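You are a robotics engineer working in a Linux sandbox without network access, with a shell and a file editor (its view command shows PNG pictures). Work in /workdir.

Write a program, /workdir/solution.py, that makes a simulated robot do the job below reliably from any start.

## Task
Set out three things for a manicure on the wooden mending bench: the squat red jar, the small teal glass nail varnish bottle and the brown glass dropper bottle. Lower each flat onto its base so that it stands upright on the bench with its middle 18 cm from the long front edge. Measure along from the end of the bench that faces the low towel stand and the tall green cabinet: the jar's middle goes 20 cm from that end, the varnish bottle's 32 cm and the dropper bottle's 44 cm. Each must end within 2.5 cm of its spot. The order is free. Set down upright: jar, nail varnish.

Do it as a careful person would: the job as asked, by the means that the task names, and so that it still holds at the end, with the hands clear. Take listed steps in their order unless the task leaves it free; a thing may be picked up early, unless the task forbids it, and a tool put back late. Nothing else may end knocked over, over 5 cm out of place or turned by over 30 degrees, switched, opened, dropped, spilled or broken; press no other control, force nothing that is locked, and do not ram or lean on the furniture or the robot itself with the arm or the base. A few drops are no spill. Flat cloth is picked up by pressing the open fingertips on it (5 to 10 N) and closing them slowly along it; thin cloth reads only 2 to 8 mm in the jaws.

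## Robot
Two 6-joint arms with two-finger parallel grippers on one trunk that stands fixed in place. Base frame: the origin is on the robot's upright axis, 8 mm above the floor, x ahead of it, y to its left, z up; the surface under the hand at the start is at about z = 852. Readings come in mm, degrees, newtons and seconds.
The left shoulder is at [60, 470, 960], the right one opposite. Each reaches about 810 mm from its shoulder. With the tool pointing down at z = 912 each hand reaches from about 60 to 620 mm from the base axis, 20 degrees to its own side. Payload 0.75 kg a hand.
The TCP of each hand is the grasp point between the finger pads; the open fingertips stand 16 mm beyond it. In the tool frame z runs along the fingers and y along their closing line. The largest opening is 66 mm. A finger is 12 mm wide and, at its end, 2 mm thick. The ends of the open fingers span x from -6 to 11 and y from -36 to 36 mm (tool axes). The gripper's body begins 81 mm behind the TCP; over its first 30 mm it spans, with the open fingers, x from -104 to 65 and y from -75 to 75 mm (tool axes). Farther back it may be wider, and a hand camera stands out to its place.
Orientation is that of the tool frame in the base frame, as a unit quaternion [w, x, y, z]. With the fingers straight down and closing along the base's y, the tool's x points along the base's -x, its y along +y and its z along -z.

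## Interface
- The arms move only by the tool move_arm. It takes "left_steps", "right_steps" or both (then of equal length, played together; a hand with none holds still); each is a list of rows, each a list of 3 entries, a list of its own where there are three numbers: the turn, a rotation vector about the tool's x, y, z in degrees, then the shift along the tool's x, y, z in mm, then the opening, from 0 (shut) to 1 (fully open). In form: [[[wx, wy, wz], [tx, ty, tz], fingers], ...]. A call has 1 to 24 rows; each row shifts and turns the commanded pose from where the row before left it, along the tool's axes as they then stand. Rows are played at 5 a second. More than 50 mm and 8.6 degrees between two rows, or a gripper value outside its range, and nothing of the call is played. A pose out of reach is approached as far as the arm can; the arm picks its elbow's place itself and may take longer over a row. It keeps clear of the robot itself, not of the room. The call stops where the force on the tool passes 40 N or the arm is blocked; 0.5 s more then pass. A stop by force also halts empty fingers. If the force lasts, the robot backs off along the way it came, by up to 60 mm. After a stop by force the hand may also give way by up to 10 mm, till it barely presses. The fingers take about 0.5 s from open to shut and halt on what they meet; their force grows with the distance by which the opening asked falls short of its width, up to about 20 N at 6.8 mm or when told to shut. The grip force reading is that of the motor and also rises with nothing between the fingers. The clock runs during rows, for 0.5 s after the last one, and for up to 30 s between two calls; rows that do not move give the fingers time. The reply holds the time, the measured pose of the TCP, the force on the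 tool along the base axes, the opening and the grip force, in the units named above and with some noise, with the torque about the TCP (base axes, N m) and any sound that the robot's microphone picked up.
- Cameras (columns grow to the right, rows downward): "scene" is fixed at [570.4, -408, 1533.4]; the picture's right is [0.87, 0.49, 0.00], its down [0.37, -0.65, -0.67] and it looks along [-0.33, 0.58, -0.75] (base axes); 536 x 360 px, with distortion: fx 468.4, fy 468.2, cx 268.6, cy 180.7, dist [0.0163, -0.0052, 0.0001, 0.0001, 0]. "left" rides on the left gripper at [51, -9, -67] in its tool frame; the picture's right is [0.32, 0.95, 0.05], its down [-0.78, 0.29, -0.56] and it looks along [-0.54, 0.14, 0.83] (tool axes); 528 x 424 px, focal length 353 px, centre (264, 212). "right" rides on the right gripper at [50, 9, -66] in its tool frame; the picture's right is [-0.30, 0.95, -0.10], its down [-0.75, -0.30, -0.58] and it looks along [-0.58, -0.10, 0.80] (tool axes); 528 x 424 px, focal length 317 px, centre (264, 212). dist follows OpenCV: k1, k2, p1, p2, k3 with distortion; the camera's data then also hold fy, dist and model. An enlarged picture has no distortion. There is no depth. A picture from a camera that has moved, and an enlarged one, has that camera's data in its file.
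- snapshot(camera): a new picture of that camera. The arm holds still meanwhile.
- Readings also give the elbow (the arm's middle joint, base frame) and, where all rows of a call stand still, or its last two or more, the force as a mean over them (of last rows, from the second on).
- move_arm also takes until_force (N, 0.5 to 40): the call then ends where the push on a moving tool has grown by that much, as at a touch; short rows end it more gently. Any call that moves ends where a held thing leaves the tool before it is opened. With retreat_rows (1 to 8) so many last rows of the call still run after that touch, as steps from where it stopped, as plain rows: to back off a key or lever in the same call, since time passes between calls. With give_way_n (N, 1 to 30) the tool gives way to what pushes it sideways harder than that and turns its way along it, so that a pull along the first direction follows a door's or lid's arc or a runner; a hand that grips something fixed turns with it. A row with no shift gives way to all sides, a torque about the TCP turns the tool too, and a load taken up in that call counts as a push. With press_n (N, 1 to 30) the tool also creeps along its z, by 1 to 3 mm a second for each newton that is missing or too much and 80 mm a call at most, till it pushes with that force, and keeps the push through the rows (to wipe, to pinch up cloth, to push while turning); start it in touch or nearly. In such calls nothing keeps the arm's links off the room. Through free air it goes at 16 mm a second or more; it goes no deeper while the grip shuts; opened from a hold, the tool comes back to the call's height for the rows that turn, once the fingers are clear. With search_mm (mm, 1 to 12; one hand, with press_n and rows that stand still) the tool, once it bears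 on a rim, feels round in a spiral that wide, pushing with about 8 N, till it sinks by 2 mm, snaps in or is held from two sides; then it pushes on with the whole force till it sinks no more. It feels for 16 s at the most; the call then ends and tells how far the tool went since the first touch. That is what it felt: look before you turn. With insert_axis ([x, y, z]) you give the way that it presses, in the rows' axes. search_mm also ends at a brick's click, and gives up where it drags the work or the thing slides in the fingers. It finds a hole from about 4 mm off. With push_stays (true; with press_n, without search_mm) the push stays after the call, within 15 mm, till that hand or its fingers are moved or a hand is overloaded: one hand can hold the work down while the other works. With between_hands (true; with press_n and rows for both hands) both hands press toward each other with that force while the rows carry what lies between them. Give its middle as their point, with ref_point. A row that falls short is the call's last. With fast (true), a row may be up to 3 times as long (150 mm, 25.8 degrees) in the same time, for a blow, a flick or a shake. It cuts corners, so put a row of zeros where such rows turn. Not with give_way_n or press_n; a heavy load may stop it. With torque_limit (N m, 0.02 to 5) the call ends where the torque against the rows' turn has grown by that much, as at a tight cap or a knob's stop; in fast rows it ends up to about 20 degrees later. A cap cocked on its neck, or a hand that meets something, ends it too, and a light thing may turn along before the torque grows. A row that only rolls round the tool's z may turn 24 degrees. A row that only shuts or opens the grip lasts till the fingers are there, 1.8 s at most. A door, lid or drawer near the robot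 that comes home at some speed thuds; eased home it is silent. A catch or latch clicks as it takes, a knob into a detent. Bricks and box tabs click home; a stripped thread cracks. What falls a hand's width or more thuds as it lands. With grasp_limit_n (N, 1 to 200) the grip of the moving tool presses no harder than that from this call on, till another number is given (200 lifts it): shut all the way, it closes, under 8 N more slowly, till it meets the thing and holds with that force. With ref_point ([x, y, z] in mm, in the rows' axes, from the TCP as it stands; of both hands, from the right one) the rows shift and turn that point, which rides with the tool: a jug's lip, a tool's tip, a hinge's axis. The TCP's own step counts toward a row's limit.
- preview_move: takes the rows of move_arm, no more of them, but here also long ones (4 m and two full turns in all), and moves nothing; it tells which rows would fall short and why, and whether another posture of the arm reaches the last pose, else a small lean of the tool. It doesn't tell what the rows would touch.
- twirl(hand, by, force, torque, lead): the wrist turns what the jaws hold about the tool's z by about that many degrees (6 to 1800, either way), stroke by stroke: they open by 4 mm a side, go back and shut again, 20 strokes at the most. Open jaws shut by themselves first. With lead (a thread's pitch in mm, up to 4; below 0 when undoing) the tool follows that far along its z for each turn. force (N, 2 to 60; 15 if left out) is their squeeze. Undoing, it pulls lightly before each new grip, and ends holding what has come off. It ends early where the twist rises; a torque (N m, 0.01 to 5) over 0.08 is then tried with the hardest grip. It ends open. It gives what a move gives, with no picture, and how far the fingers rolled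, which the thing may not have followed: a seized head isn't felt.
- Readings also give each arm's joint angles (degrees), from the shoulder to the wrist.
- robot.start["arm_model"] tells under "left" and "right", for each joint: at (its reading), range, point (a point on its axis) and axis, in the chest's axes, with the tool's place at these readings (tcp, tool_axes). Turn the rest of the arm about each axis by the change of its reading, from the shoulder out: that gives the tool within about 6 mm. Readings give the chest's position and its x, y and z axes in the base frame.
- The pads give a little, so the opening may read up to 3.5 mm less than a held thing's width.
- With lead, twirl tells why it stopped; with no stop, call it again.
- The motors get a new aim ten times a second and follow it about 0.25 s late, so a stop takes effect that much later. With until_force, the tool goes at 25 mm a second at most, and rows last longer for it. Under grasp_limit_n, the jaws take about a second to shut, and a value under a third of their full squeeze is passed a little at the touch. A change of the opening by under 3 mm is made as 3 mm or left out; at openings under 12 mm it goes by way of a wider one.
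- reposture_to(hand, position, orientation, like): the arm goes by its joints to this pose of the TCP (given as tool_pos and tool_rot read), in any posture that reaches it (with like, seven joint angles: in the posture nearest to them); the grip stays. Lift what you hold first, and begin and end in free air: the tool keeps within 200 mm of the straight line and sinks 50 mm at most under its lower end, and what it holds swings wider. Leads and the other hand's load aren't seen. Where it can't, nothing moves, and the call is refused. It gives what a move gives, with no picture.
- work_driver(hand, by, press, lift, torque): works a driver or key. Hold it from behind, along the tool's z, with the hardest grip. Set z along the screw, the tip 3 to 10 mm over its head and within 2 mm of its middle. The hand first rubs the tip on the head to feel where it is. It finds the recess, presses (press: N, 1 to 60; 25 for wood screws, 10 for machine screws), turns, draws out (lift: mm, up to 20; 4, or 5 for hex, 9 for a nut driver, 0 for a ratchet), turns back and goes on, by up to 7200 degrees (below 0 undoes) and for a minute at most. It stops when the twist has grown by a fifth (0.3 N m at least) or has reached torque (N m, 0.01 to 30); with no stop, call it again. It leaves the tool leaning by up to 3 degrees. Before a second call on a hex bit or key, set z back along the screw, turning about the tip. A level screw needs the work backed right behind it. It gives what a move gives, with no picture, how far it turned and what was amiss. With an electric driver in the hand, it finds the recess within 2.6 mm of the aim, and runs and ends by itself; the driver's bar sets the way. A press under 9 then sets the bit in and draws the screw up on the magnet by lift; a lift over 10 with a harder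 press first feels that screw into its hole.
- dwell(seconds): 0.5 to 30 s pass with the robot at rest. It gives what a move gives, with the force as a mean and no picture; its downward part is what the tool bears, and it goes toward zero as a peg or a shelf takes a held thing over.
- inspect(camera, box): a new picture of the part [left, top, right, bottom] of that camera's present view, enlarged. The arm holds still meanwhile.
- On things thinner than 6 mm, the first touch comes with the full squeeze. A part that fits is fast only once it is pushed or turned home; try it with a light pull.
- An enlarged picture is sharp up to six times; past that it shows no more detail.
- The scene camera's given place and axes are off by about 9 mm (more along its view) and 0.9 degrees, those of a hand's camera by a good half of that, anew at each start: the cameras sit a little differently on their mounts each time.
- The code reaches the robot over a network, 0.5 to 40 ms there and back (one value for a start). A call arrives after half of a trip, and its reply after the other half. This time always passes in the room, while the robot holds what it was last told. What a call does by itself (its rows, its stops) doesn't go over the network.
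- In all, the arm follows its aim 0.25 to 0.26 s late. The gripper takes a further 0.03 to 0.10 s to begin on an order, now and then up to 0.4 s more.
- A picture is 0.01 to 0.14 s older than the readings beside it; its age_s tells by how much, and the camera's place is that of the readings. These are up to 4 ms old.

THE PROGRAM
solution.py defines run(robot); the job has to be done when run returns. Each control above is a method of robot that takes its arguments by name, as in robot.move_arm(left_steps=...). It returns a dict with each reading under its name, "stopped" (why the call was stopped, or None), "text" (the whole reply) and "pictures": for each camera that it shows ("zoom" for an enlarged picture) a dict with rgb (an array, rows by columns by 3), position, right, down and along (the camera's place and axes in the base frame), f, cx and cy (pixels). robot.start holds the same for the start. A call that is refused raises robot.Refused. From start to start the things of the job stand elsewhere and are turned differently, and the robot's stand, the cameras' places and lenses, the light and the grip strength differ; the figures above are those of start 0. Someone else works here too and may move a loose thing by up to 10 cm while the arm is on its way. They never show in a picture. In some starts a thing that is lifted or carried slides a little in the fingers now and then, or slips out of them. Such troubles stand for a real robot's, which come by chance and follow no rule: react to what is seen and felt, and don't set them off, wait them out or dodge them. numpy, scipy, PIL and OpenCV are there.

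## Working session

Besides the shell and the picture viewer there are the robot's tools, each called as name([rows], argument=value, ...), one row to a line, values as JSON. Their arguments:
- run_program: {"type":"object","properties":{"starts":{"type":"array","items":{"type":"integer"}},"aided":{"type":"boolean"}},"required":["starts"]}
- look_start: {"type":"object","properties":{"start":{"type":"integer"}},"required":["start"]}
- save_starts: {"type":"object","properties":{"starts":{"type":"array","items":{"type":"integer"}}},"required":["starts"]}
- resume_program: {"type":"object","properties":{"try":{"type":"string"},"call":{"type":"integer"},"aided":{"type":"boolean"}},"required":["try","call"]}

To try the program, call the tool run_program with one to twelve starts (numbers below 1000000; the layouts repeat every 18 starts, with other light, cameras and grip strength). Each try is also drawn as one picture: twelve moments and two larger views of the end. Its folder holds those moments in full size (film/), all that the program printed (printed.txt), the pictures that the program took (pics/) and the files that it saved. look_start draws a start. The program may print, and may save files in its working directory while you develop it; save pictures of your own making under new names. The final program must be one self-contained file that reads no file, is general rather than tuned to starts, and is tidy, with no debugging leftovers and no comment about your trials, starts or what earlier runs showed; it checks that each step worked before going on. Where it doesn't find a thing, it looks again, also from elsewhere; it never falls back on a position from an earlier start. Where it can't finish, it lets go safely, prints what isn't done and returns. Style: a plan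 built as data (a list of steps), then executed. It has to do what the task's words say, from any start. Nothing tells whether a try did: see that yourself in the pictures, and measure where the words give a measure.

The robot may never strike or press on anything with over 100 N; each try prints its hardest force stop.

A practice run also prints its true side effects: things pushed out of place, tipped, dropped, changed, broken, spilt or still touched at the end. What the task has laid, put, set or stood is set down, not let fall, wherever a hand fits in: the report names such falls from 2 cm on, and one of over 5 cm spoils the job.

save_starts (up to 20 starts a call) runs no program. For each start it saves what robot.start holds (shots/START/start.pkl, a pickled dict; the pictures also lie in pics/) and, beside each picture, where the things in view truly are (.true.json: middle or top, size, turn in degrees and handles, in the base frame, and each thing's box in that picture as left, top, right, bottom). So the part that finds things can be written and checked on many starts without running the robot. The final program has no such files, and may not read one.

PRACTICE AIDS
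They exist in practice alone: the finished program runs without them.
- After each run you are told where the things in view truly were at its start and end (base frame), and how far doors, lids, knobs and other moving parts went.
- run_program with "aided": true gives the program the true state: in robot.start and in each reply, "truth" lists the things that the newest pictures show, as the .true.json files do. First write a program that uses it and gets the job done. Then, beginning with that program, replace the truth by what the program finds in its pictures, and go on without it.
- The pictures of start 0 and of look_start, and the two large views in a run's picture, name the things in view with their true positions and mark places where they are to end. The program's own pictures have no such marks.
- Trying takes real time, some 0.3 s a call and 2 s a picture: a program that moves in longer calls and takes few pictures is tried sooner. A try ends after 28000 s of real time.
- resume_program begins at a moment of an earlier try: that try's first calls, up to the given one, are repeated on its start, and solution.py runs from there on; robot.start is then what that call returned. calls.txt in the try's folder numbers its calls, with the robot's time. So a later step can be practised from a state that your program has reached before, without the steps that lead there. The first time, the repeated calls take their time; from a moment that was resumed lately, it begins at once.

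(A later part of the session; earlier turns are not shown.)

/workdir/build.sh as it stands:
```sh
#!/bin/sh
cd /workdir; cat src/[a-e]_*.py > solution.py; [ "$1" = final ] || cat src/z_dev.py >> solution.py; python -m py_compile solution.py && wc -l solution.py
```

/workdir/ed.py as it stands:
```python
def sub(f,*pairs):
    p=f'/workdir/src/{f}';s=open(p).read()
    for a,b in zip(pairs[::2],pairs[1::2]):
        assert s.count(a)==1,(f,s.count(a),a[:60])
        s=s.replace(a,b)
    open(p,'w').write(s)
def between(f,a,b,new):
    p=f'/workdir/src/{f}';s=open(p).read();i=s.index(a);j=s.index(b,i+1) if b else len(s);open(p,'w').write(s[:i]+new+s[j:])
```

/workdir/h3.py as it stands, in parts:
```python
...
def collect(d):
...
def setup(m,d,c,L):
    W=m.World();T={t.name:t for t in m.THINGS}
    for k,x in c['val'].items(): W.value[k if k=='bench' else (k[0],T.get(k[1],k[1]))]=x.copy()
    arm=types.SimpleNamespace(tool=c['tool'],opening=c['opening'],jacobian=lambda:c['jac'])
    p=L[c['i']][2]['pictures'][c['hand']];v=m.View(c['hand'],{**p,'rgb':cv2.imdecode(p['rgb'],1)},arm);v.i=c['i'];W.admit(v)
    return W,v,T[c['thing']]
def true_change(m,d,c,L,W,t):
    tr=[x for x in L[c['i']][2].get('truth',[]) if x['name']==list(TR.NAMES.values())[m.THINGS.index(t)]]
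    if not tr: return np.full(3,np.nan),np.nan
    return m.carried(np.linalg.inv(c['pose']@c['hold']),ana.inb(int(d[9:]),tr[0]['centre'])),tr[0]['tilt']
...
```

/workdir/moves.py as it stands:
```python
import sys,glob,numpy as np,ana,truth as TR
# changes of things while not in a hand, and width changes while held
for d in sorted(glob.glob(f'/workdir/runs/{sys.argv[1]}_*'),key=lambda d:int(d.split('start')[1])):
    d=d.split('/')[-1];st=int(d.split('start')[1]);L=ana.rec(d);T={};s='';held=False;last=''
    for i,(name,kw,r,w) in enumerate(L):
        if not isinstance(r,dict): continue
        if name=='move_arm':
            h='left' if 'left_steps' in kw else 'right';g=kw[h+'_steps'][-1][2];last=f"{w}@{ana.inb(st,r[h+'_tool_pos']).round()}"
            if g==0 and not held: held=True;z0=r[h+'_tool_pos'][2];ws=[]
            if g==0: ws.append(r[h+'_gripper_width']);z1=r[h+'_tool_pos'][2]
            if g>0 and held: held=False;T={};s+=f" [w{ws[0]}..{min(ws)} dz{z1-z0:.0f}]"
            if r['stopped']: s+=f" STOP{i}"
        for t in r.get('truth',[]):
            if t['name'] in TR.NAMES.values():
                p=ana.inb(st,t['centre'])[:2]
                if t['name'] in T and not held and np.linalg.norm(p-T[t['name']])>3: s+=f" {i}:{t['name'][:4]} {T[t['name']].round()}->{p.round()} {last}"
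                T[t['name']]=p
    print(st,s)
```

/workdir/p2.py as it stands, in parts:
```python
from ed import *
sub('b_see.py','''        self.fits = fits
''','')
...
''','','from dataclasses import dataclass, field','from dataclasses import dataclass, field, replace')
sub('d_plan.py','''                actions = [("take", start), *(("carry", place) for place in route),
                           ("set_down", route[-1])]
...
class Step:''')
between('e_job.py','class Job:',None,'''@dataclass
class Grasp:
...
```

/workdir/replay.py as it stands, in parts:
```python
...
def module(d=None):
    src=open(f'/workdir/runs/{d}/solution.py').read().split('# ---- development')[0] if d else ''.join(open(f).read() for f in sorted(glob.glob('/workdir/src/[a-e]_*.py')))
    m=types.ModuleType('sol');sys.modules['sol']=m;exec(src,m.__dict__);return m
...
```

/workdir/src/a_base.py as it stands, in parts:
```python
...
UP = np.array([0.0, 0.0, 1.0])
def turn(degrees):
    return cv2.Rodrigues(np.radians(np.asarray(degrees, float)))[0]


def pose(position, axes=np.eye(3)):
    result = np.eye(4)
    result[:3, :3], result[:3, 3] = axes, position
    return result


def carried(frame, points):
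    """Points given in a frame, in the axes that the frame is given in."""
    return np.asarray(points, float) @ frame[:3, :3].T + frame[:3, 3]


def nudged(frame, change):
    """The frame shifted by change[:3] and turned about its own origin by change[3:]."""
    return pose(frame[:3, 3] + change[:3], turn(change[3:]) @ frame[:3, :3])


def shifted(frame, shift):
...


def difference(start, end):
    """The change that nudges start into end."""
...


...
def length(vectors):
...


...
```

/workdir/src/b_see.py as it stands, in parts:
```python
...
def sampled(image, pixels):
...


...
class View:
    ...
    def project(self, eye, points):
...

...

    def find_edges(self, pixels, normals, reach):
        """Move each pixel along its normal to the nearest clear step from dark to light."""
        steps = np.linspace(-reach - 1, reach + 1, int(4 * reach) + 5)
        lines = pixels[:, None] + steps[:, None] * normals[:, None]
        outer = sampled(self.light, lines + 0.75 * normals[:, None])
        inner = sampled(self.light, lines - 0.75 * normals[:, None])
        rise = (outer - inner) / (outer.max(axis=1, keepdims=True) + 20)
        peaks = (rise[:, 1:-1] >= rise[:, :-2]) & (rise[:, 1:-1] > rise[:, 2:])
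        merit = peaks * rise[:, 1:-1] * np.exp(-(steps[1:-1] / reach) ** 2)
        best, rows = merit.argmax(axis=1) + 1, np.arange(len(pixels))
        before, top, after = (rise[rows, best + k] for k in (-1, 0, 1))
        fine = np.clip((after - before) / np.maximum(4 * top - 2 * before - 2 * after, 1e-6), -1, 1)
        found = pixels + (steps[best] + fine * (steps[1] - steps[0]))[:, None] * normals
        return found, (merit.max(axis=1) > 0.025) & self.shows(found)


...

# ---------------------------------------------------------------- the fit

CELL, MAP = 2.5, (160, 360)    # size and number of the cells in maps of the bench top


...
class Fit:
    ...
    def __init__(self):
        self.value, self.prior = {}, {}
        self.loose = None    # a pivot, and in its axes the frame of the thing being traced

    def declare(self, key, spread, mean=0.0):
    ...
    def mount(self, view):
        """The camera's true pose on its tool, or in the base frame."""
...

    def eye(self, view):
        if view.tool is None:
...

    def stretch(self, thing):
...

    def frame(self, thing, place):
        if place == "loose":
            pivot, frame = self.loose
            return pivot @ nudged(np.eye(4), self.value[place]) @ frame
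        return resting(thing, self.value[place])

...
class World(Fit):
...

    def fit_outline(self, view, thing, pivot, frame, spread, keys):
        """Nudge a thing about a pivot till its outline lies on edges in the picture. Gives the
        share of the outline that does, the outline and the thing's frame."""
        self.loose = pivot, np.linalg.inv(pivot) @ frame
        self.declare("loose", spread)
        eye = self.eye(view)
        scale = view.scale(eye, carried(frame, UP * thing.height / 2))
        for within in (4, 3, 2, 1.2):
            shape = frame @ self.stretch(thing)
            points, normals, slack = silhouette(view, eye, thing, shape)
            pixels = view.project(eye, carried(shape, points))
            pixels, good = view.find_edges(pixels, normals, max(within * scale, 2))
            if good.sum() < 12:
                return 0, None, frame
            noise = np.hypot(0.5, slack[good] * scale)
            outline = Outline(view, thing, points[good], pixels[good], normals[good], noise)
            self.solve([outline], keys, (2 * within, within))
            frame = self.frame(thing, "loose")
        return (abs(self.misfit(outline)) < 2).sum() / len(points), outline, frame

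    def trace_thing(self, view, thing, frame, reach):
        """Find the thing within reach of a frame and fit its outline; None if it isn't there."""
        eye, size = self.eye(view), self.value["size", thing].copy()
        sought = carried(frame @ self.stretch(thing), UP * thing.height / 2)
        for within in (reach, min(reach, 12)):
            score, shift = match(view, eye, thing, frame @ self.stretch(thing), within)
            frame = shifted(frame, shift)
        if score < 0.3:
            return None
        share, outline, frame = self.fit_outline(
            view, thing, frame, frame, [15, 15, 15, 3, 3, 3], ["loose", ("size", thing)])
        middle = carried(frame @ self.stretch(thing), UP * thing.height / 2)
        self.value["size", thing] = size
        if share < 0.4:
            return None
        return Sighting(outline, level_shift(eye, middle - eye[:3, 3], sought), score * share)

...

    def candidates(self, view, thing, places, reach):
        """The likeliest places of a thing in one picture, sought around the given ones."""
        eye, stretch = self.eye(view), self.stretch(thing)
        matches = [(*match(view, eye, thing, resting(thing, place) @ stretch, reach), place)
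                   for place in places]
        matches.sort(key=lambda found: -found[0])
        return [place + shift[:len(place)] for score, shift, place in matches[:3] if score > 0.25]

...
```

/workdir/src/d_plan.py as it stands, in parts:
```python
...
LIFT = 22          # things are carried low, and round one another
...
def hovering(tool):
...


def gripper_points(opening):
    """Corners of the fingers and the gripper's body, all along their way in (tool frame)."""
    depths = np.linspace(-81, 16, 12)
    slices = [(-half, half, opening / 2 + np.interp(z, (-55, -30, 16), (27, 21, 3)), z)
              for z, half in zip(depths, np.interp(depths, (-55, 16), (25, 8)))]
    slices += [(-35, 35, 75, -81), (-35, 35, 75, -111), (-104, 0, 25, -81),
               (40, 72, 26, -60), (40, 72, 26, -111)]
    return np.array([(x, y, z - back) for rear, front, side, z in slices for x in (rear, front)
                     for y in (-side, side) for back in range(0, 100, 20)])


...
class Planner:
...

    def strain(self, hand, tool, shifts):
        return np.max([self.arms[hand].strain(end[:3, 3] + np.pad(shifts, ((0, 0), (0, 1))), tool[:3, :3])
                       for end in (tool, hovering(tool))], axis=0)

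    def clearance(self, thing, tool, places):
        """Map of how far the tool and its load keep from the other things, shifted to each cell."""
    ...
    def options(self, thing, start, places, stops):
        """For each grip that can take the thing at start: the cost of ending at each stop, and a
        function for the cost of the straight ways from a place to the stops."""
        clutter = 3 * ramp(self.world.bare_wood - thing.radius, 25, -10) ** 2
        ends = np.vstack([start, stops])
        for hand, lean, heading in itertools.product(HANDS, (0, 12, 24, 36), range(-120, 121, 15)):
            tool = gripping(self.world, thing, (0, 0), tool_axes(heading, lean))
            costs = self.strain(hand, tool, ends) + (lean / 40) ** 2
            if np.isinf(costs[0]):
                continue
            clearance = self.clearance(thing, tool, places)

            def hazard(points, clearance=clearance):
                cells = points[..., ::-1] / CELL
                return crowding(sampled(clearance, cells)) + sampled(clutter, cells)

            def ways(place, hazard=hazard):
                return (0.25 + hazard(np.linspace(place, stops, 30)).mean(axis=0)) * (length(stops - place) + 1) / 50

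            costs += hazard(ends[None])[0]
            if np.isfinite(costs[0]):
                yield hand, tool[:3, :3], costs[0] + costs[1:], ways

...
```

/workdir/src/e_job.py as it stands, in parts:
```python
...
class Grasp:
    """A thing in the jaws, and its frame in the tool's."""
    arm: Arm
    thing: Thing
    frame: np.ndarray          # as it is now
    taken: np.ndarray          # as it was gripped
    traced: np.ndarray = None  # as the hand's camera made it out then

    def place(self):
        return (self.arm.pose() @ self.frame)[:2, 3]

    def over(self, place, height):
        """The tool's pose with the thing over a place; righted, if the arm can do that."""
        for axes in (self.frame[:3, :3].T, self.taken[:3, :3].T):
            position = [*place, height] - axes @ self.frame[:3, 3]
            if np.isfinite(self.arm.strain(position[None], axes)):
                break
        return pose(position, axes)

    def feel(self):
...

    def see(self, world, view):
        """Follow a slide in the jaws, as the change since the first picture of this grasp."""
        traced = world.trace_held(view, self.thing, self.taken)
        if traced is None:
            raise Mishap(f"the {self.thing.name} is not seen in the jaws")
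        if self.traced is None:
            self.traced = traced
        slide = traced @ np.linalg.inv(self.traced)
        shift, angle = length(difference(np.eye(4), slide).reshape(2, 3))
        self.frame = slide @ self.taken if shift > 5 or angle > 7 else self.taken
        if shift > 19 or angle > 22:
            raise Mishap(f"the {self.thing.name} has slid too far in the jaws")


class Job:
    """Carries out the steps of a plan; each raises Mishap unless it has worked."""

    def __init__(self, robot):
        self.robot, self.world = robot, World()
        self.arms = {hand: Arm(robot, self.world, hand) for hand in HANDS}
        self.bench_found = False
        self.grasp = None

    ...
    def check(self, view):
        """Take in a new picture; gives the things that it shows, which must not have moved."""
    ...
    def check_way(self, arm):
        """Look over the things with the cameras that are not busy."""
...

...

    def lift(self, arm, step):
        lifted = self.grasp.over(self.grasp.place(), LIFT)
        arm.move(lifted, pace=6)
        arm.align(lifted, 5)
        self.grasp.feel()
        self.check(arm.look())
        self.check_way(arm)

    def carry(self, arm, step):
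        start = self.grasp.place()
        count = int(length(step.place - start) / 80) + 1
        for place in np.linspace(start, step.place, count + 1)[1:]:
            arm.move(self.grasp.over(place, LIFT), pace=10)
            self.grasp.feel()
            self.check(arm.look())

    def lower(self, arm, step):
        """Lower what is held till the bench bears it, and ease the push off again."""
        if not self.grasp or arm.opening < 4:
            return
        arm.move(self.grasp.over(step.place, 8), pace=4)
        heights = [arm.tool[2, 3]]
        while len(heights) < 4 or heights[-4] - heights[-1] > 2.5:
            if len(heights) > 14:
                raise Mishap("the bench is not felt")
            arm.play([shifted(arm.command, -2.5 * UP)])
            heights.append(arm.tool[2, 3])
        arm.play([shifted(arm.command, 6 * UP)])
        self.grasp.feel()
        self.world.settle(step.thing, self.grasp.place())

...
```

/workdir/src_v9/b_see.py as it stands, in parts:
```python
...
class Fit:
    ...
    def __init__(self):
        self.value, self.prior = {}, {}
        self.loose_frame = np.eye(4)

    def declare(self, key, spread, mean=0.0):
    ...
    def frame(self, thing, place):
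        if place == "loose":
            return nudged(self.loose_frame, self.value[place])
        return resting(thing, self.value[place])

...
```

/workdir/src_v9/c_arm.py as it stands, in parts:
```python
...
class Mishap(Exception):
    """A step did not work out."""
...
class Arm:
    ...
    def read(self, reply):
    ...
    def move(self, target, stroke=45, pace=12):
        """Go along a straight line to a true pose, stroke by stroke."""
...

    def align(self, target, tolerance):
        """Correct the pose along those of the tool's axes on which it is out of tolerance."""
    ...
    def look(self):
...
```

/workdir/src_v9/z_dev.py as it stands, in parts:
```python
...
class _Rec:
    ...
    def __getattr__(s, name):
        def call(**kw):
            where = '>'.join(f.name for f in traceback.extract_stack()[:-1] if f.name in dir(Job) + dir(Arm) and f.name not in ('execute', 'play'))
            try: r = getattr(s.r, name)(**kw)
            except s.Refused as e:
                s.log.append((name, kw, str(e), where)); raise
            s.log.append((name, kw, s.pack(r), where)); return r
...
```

View /workdir/pics/a.png

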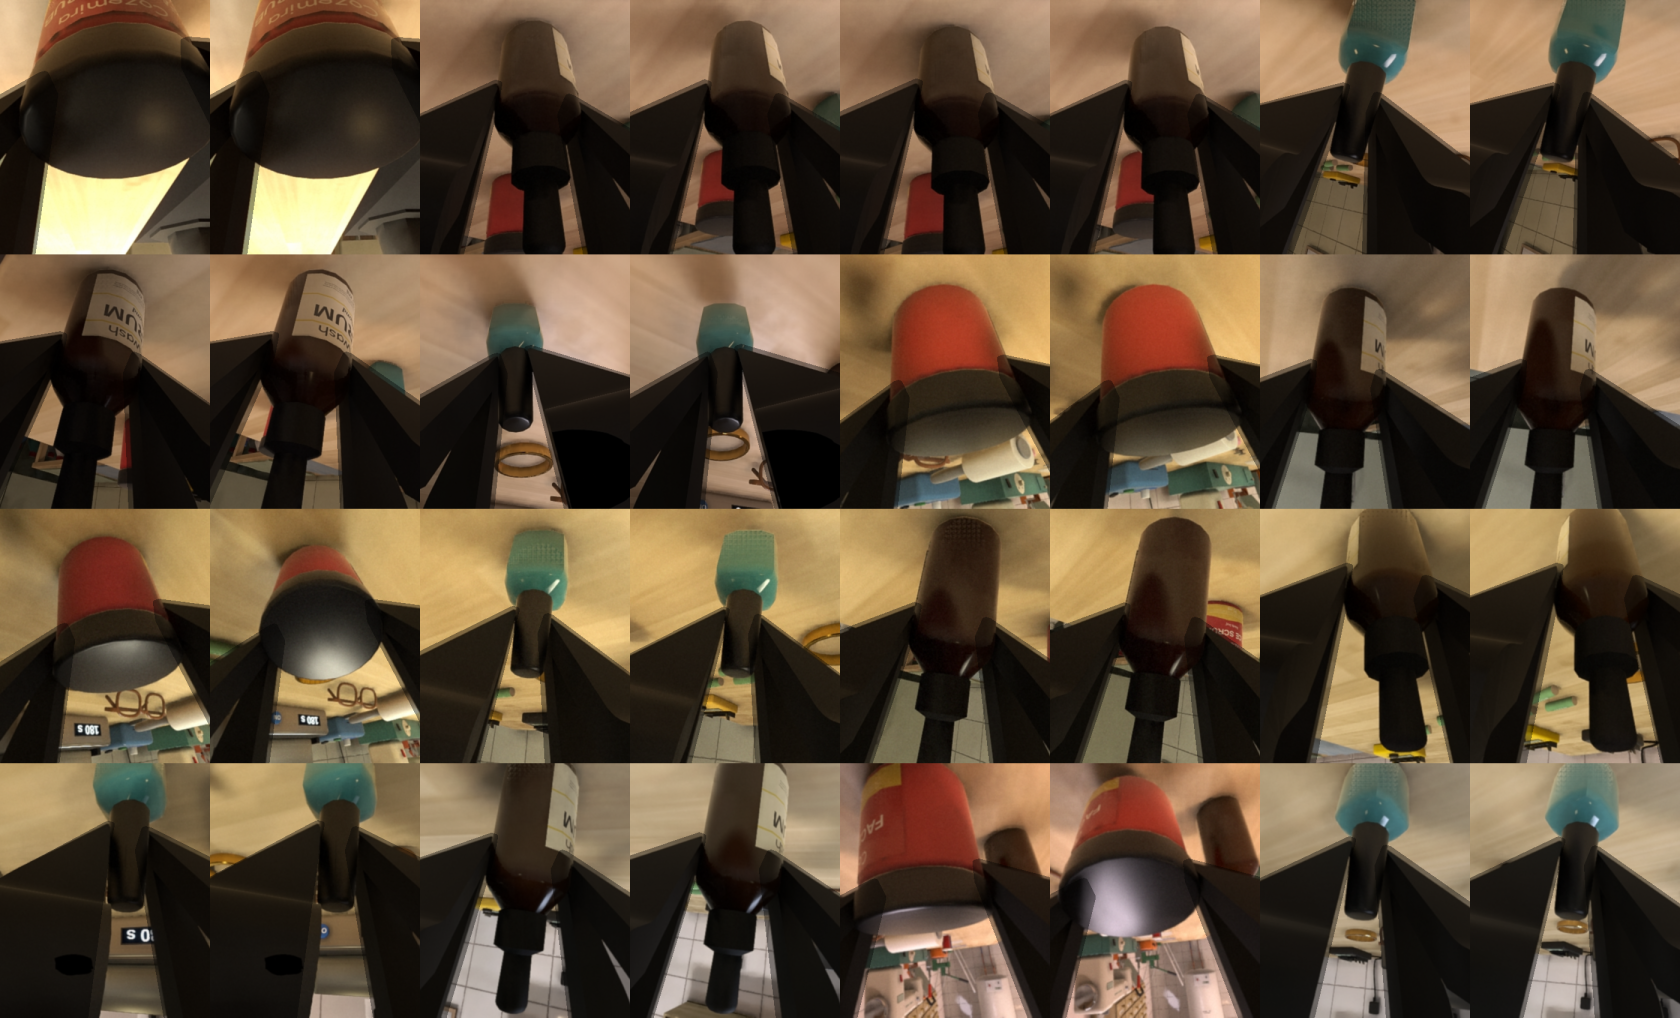

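```bash
cd /workdir && python moves.py 008 | cut -c1-400; cat > p3.py <<'E'
from ed import *
old=open('src_v9/b_see.py').read()
tt=old[old.index('    def trace_thing('):old.index('    def candidates(')]
between('b_see.py','    def fit_outline(','    def candidates(',tt)
sub('b_see.py','''        self.loose = None    # a pivot, and in its axes the frame of the thing being traced
''','''        self.loose_frame = np.eye(4)
''','''            pivot, frame = self.loose
            return pivot @ nudged(np.eye(4), self.value[place]) @ frame
''','''            return nudged(self.loose_frame, self.value[place])
''','''    def find_edges(''','''    def gradients(self):
        """Which way each colour gets lighter at each pixel; about 1 long where there's an edge."""
        logs = np.log(cv2.GaussianBlur(self.rgb, (0, 0), 2) + 15)
        slopes = np.dstack(np.gradient(logs, axis=(0, 1)))
        return slopes * (self.seen / np.hypot(length(slopes), 0.03))[..., None]

    def find_edges(''','''

# ---------------------------------------------------------------- the fit
''','''

def surface_marks(view, eye, thing, frame):
    """Points of a thing at which a picture shows edges, and the gradients there."""
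    gradients = view.gradients()
    rows, columns = 3 * np.argwhere(length(gradients[::3, ::3]) > 0.6).T
    rays = np.c_[(np.c_[columns, rows] - view.centre) / view.focal, np.ones(len(rows))]
    points = carried(np.linalg.inv(frame) @ eye, rays[:, None] * np.arange(20, 170.0)[:, None])
    z, profile = points[..., 2], np.vstack([part.profile for part in thing.parts])
    outside = np.max([length(points[..., :2]) - np.interp(z, *profile.T), -z, z - thing.height], 0)
    hits = np.flatnonzero(outside.min(axis=1) < 1)
    hits = hits[::len(hits) // 400 + 1]
    return points[hits, np.maximum(outside[hits], 0).argmin(axis=1)], gradients[rows, columns][hits]


def find_slide(view, eye, points, gradients):
    """How marked points have slid and pivoted between the pads; None if they aren't found."""
    now = view.gradients()

    def agreement(pivot, shifts):
        pixels = view.project(eye, points @ turn([0, pivot, 0]).T + shifts[:, None])
        return sum(sampled(now[..., k:k + 3], pixels).reshape(len(shifts), -1)
                   @ gradients[:, k:k + 3].ravel() for k in (0, 3)) / (np.sum(gradients ** 2) + 1)

    unmoved = agreement(0, np.zeros((1, 3)))[0]
    shifts = np.mgrid[-12:19, :1, -6:27].reshape(3, -1).T
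    pivots = np.arange(-30, 31, 2)
    scores = np.array([agreement(pivot, shifts) for pivot in pivots])
    i, j = np.unravel_index(scores.argmax(), scores.shape)
    return unmoved, scores.max(), shifts[j][[0, 2]], pivots[i]


# ---------------------------------------------------------------- the fit
''')
E
python p3.py; cat > h4.py <<'E'
from h3 import *
U=[]
for d in sys.argv[1:]:
    C=collect(d);m=module();L=ana.rec(d)
    for c in C:
        W,v,t=setup(m,d,c,L);p,tilt=true_change(m,d,c,L,W,t);eye=W.mount(v)
        if c['first']:
            shape=c['hold']@W.stretch(t)
        else:
            t0=time.time();r=m.find_slide(v,eye,m.carried(shape,P),G);dt=time.time()-t0
            moved=m.length(p-p0)>5
            if not moved:U.append(r[0])
            if moved or r[0]<.7 or r[1]>r[0]+.02: print(d[9:],c['i'],t.name[:3],len(P),'%.2f %.2f'%r[:2],*r[2:],'true',(p-p0).round(),tilt,'%.1fs'%dt)
            if moved: shape=m.pose([r[2][0],0,r[2][1]],m.turn([0,r[3],0]))@shape
        p0=p;P,G=m.surface_marks(v,eye,t,shape)
        if c['first']:
            j=[k for k in range(c['i']) if L[k][0]=='snapshot'][-2];r=L[j][2];h=c['hand']
            c2=dict(c,i=j,opening=r[h+'_gripper_width']);w,x,y,z=r[h+'_tool_rot'];c2['tool']=m.pose(r[h+'_tool_pos'],m.Rotation.from_quat([x,y,z,w]).as_matrix())
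            _,v2,_=setup(m,d,c2,L);r=m.find_slide(v2,eye,m.carried(shape,P),G)
            print('   back',d[9:],t.name[:3],'%.2f %.2f'%r[:2],*r[2:],'want',m.difference(np.eye(4),np.linalg.inv(c2['tool'])@c['tool'])[[0,1,2,4]].round())
print(np.percentile(U,[0,5,25,50])*100)
E
python h4.py 010_start18 010_start19 010_start20 > o1 & python h4.py 010_start26 010_start28 010_start30 010_start31 010_start52 > o2; wait; cat o1 o2
```

```text
1  [w49.0..49.0 dz-1] [w13.3..13.3 dz-3] [w30.4..30.4 dz4]
2  [w49.4..49.4 dz-1] [w30.3..30.3 dz0] [w14.5..14.2 dz2]
3  [w51.2..51.2 dz0] [w51.2..51.0 dz1] [w30.4..30.4 dz-0] [w51.2..51.2 dz0] [w13.8..13.8 dz-1]
5  26:face [127. 507.]->[ 65. 469.] take>move>glide@[106. 464. 115.] 27:face [ 65. 469.]->[ 52. 461.] take>move>glide@[106. 464. 115.] 28:face [ 52. 461.]->[ 44. 455.] back_off>set_jaws@[106. 465. 114.] [w29.8..28.8 dz-0] [w50.9..50.9 dz-1] [w14.1..13.8 dz-1] [w13.8..13.4 dz5]
6  [w47.6..47.6 dz-2] [w30.4..30.4 dz2] [w14.0..12.6 dz11] [w14.8..14.8 dz-1]
7  [w13.6..13.6 dz1] [w30.4..30.4 dz-1] [w47.5..47.5 dz-0]
8  25:face [144. 343.]->[174. 349.] take>move>glide@[135. 332. 121.] 26:face [174. 349.]->[177. 350.] take>move>glide@[135. 332. 121.] 27:face [177. 350.]->[236. 363.] back_off>set_jaws@[136. 332. 120.] [w48.0..48.0 dz-0] [w12.7..11.5 dz13] [w30.4..30.4 dz2]
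9  [w30.4..30.4 dz-0] [w30.4..30.4 dz-0] [w50.8..50.8 dz1] [w14.5..14.3 dz-0]Traceback (most recent call last):
  File "/workdir/h4.py", line 18, in <module>
    c2=dict(c,i=j,opening=r[h+'_gripper_width']);w,x,y,z=r[h+'_tool_rot'];c2['tool']=m.pose(r[h+'_tool_pos'],m.Rotation.from_quat([x,y,z,w]).as_matrix())
                          ~^^^^^^^^^^^^^^^^^^^^
KeyError: 'right_gripper_width'
Traceback (most recent call last):
  File "/workdir/h4.py", line 18, in <module>
    c2=dict(c,i=j,opening=r[h+'_gripper_width']);w,x,y,z=r[h+'_tool_rot'];c2['tool']=m.pose(r[h+'_tool_pos'],m.Rotation.from_quat([x,y,z,w]).as_matrix())
                          ~^^^^^^^^^^^^^^^^^^^^
KeyError: 'left_gripper_width'
```

```bash
cd /workdir && sed -i "s/\[-2\];r=L\[j\]\[2\]/[-2];r=L[j-1][2]/" h4.py; export OMP_NUM_THREADS=1; python h4.py 010_start18 010_start19 010_start20 > o1 & python h4.py 010_start26 010_start28 010_start30 010_start31 010_start52 > o2; wait; cat o1 o2
```

```text
   back 18 jar 0.18 0.80 [ 0 25] 0 want [-1.  2. 25.  0.]
18 37 jar 354 0.80 0.87 [ 0 -1] 0 true [ 0. -0. -0.] 0 1.4s
   back 18 jar 0.11 0.52 [ 1 24] 0 want [ 2. -1. 25.  0.]
   back 18 jar 0.14 0.53 [ 2 22] 2 want [ 2. -3. 24.  1.]
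   back 18 nai 0.13 0.49 [-1 25] -2 want [-2.  0. 25. -0.]
   back 18 dro 0.15 0.46 [ 1 26] -4 want [-0. -1. 28. -1.]
18 274 dro 388 0.61 0.64 [0 0] 2 true [-0. -0. -0.] 1 1.7s
18 279 dro 363 0.74 0.77 [0 1] 2 true [ 1. -0. -0.] 0 1.8s
   back 18 dro 0.16 0.77 [-4 22] -2 want [-5.  1. 23. -1.]
   back 18 dro 0.08 0.73 [-2 22] 0 want [-3.  2. 22. -0.]
18 375 dro 366 0.78 0.82 [0 1] 0 true [-0. -0. -1.] 0 2.1s
   back 18 dro 0.13 0.69 [-4 23] -2 want [-4.  2. 23. -1.]
18 440 dro 346 0.67 0.67 [0 0] 0 true [-1.  1. -1.] 0 1.7s
   back 19 jar 0.25 0.76 [ 0 24] 0 want [-1. -0. 25.  0.]
19 43 jar 371 0.88 0.93 [0 1] 0 true [ 1. -1. -0.] 1 2.0s
   back 19 nai 0.20 0.65 [ 3 15] -10 want [ 0.  1. 24. -0.]
19 89 nai 333 0.87 0.91 [0 1] 2 true [ 0. -0. -0.] 2 1.5s
   back 19 dro 0.08 0.66 [ 1 26] 2 want [-0.  2. 26.  0.]
19 135 dro 365 0.73 0.77 [-1  2] 2 true [ 0. -0.  0.] 0 1.8s
   back 19 nai 0.07 0.51 [ 7 18] -4 want [ 2. -3. 27.  0.]
19 203 nai 311 0.85 0.89 [ 0 -1] 0 true [0. 0. 1.] 0 1.1s
   back 20 jar 0.24 0.75 [-1 23] 0 want [-3.  1. 24. -0.]
   back 20 dro 0.05 0.62 [ 1 23] 0 want [ 1. -1. 24.  0.]
   back 20 nai -0.02 0.36 [ 4 20] -2 want [ 3. -2. 25.  1.]
20 139 nai 329 0.83 0.92 [-1  3] 2 true [-0. -0.  0.] 1 1.9s
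[61.4 71.2 82.2 87.2]
   back 26 jar -0.02 0.74 [-3 26] 0 want [-2.  1. 26. -0.]
   back 26 nai -0.01 0.35 [9 6] -8 want [-0.  4. 26.  0.]
26 96 nai 327 0.90 0.92 [-1  0] 0 true [ 0. -0. -1.] 1 1.2s
   back 26 dro 0.18 0.73 [-2 26] 4 want [-1.  1. 22.  1.]
26 144 dro 364 0.66 0.67 [ 0 -1] 0 true [ 1. -1.  0.] 22 1.2s
26 147 dro 381 0.62 0.65 [0 1] 0 true [-1.  1. -1.] 1 1.2s
   back 28 dro 0.15 0.70 [-2 26] 2 want [-3.  1. 26. -0.]
   back 28 jar 0.07 0.81 [-1 25] 0 want [-1.  1. 24.  0.]
28 94 jar 356 0.74 0.82 [ 0 -1] 0 true [-0. -1. -0.] 1 1.8s
28 103 jar 365 0.86 0.90 [ 0 -1] 0 true [-0.  0. -0.] 0 2.0s
   back 28 nai 0.23 0.56 [0 8] -8 want [-7.  4. 21. -1.]
   back 30 jar 0.15 0.87 [ 0 24] 0 want [-2. -2. 25. -1.]
30 40 jar 337 0.64 0.85 [1 0] 0 true [ 0. -0. -2.] 1 2.0s
30 45 jar 341 0.15 0.42 [3 9] -18 true [ 2.  4. -8.] 19 1.9s
   back 30 nai 0.10 0.70 [-2 25] 0 want [-4.  1. 26. -0.]
   back 30 dro 0.25 0.60 [ 0 19] -2 want [-5.  2. 24. -1.]
30 136 dro 353 0.62 0.65 [ 1 -1] -2 true [ 1. -0.  0.] 19 1.6s
30 139 dro 366 0.68 0.69 [-1  1] 0 true [-0.  1. -0.] 17 2.1s
   back 31 dro 0.09 0.72 [-3 22] -2 want [-2.  2. 22. -0.]
31 44 dro 342 0.76 0.78 [ 0 -1] -2 true [0. 1. 0.] 1 2.4s
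31 47 dro 400 0.75 0.79 [-1  1] 0 true [-1.  0.  0.] 1 2.3s
   back 31 jar 0.11 0.77 [-1 24] -2 want [-0.  2. 22.  0.]
31 112 jar 360 0.54 0.88 [0 1] 4 true [-1. -2. -1.] 2 1.5s
   back 31 nai 0.08 0.46 [ 0 21] -6 want [-3. -1. 26. -0.]
31 154 nai 364 0.85 0.91 [ 0 -1] -2 true [ 0.  0. -0.] 2 1.6s
31 163 nai 387 0.62 0.63 [0 1] 0 true [ 0. -0.  0.] 11 1.7s
31 166 nai 316 0.59 0.59 [0 0] 0 true [ 1.  0. -0.] 8 1.3s
   back 52 dro 0.08 0.66 [-1 23] -2 want [-1.  1. 24. -0.]
52 54 dro 395 0.69 0.77 [-1  1] 2 true [ 0. -1.  1.] 8 1.4s
   back 52 jar 0.22 0.65 [-5 25] 0 want [-5.  2. 21. -1.]
52 96 jar 388 0.09 0.53 [4 1] -18 true [ 1.  5. -5.] 20 1.4s
   back 52 nai 0.11 0.49 [ 4 16] -6 want [ 1.  1. 25. -0.]
52 146 nai 314 0.85 0.88 [0 1] 0 true [1. 0. 0.] 8 1.2s
[53.7 62.1 76.5 85.4]
```

```bash
cd /workdir && cat > p4.py <<'E'
from ed import *
between('b_see.py','    unmoved = agreement(','''

# ---------------------------------------------------------------- the fit''','''    unmoved = agreement(0, np.zeros((1, 3)))[0] if len(points) > 30 else 1
    if unmoved > 0.7:
        return np.eye(4)
    pivots, shifts = np.arange(-30, 31, 2), np.mgrid[-12:19, :1, -6:27].reshape(3, -1).T
    scores = np.array([agreement(pivot, shifts) for pivot in pivots])
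    if scores.max() < 0.3:
        return None
    if scores.max() < unmoved + 0.15:
        return np.eye(4)
    i, j = np.unravel_index(scores.argmax(), scores.shape)
    return pose(shifts[j], turn([0, pivots[i], 0]))
''')
sub('b_see.py',' / (np.sum(gradients ** 2) + 1)',' / np.sum(gradients ** 2)')
sub('e_job.py','''    frame: np.ndarray          # as it is now
    taken: np.ndarray          # as it was gripped
    traced: np.ndarray = None  # as the hand's camera made it out then
''','''    frame: np.ndarray      # as it is now
    taken: np.ndarray      # as it was gripped
    marks: tuple = None    # what the hand's camera saw of it last
''','''        """The tool's pose with the thing over a place; righted, if the arm can do that."""
        for axes in (self.frame[:3, :3].T, self.taken[:3, :3].T):
            position = [*place, height] - axes @ self.frame[:3, 3]
            if np.isfinite(self.arm.strain(position[None], axes)):
                break
        return pose(position, axes)
''','''        """The tool's pose with the thing over a place, righted as far as the arm can do that."""
        pivot = difference(self.taken, self.frame)[3:]
        for share in np.linspace(1, 0, 5):
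            axes = (turn(share * pivot) @ self.taken[:3, :3]).T
            tool = pose([*place, height] - axes @ self.frame[:3, 3], axes)
            if np.isfinite(way_strain(self.arm, tool, np.zeros((1, 2)))):
                break
        return tool
''')
between('e_job.py','    def see(','class Job','''    def see(self, world, view):
        """Follow a slide in the jaws, as the change since the hand's last picture."""
        eye, stretch = world.mount(view), world.stretch(self.thing)
        if self.marks:
            points, gradients = self.marks
            slide = find_slide(view, eye, carried(self.frame @ stretch, points), gradients)
            if slide is None:
                raise Mishap(f"the {self.thing.name} is not seen in the jaws")
            self.frame = slide @ self.frame
        self.marks = surface_marks(view, eye, self.thing, self.frame @ stretch)
        slid = difference(np.eye(4), self.frame @ np.linalg.inv(self.taken))
        if length(slid[:3]) > 18 or length(slid[3:]) > 28:
            raise Mishap(f"the {self.thing.name} has slid too far in the jaws")


''')
between('e_job.py','    def lift(','        heights = [arm','''    def lift(self, arm, step):
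        lifted = self.grasp.over(self.grasp.place(), LIFT)
        arm.move(lifted, pace=6)
        arm.align(lifted, 5)
        self.grasp.feel()
        self.check_way(arm)

    def look_at_load(self, arm):
        """See how the held thing sits; raise and right it again if it has slid."""
        before = self.grasp.frame
        self.check(arm.look())
        if not np.allclose(before, self.grasp.frame):
            arm.move(self.grasp.over(self.grasp.place(), LIFT), pace=6)

    def carry(self, arm, step):
        self.look_at_load(arm)
        start = self.grasp.place()
        count = int(length(step.place - start) / 80) + 1
        for place in np.linspace(start, step.place, count + 1)[1:]:
            arm.move(self.grasp.over(place, LIFT), pace=10)
            self.grasp.feel()
            self.look_at_load(arm)

    def lower(self, arm, step):
        """Lower what is held till the bench bears it, and ease the push off again."""
        if not self.grasp or arm.opening < 4:
            return
        arm.move(self.grasp.over(step.place, 15), pace=4)
        arm.move(shifted(arm.pose(), -7 * UP), pace=4)    # takes up the joints' lag downward
''')
sub('e_job.py','len(heights) > 14','len(heights) > 18')
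sub('d_plan.py','''    def strain(self, hand, tool, shifts):
        return np.max([self.arms[hand].strain(end[:3, 3] + np.pad(shifts, ((0, 0), (0, 1))), tool[:3, :3])
                       for end in (tool, hovering(tool))], axis=0)

''','','self.strain(hand, tool, ends)','way_strain(self.arms[hand], tool, ends)','''def gripper_points(''','''def way_strain(arm, tool, shifts):
    """The strain on the way in to a pose of the tool, for each of these level shifts of it."""
    shifts = np.pad(shifts, ((0, 0), (0, 1)))
    return np.maximum(*(arm.strain(end[:3, 3] + shifts, tool[:3, :3])
                        for end in (tool, hovering(tool))))


def gripper_points(''')
sub('z_dev.py',"('execute', 'play')","('execute', 'play', 'attempt')")
E
python p4.py && ./build.sh
```

```text
1261 solution.py
```

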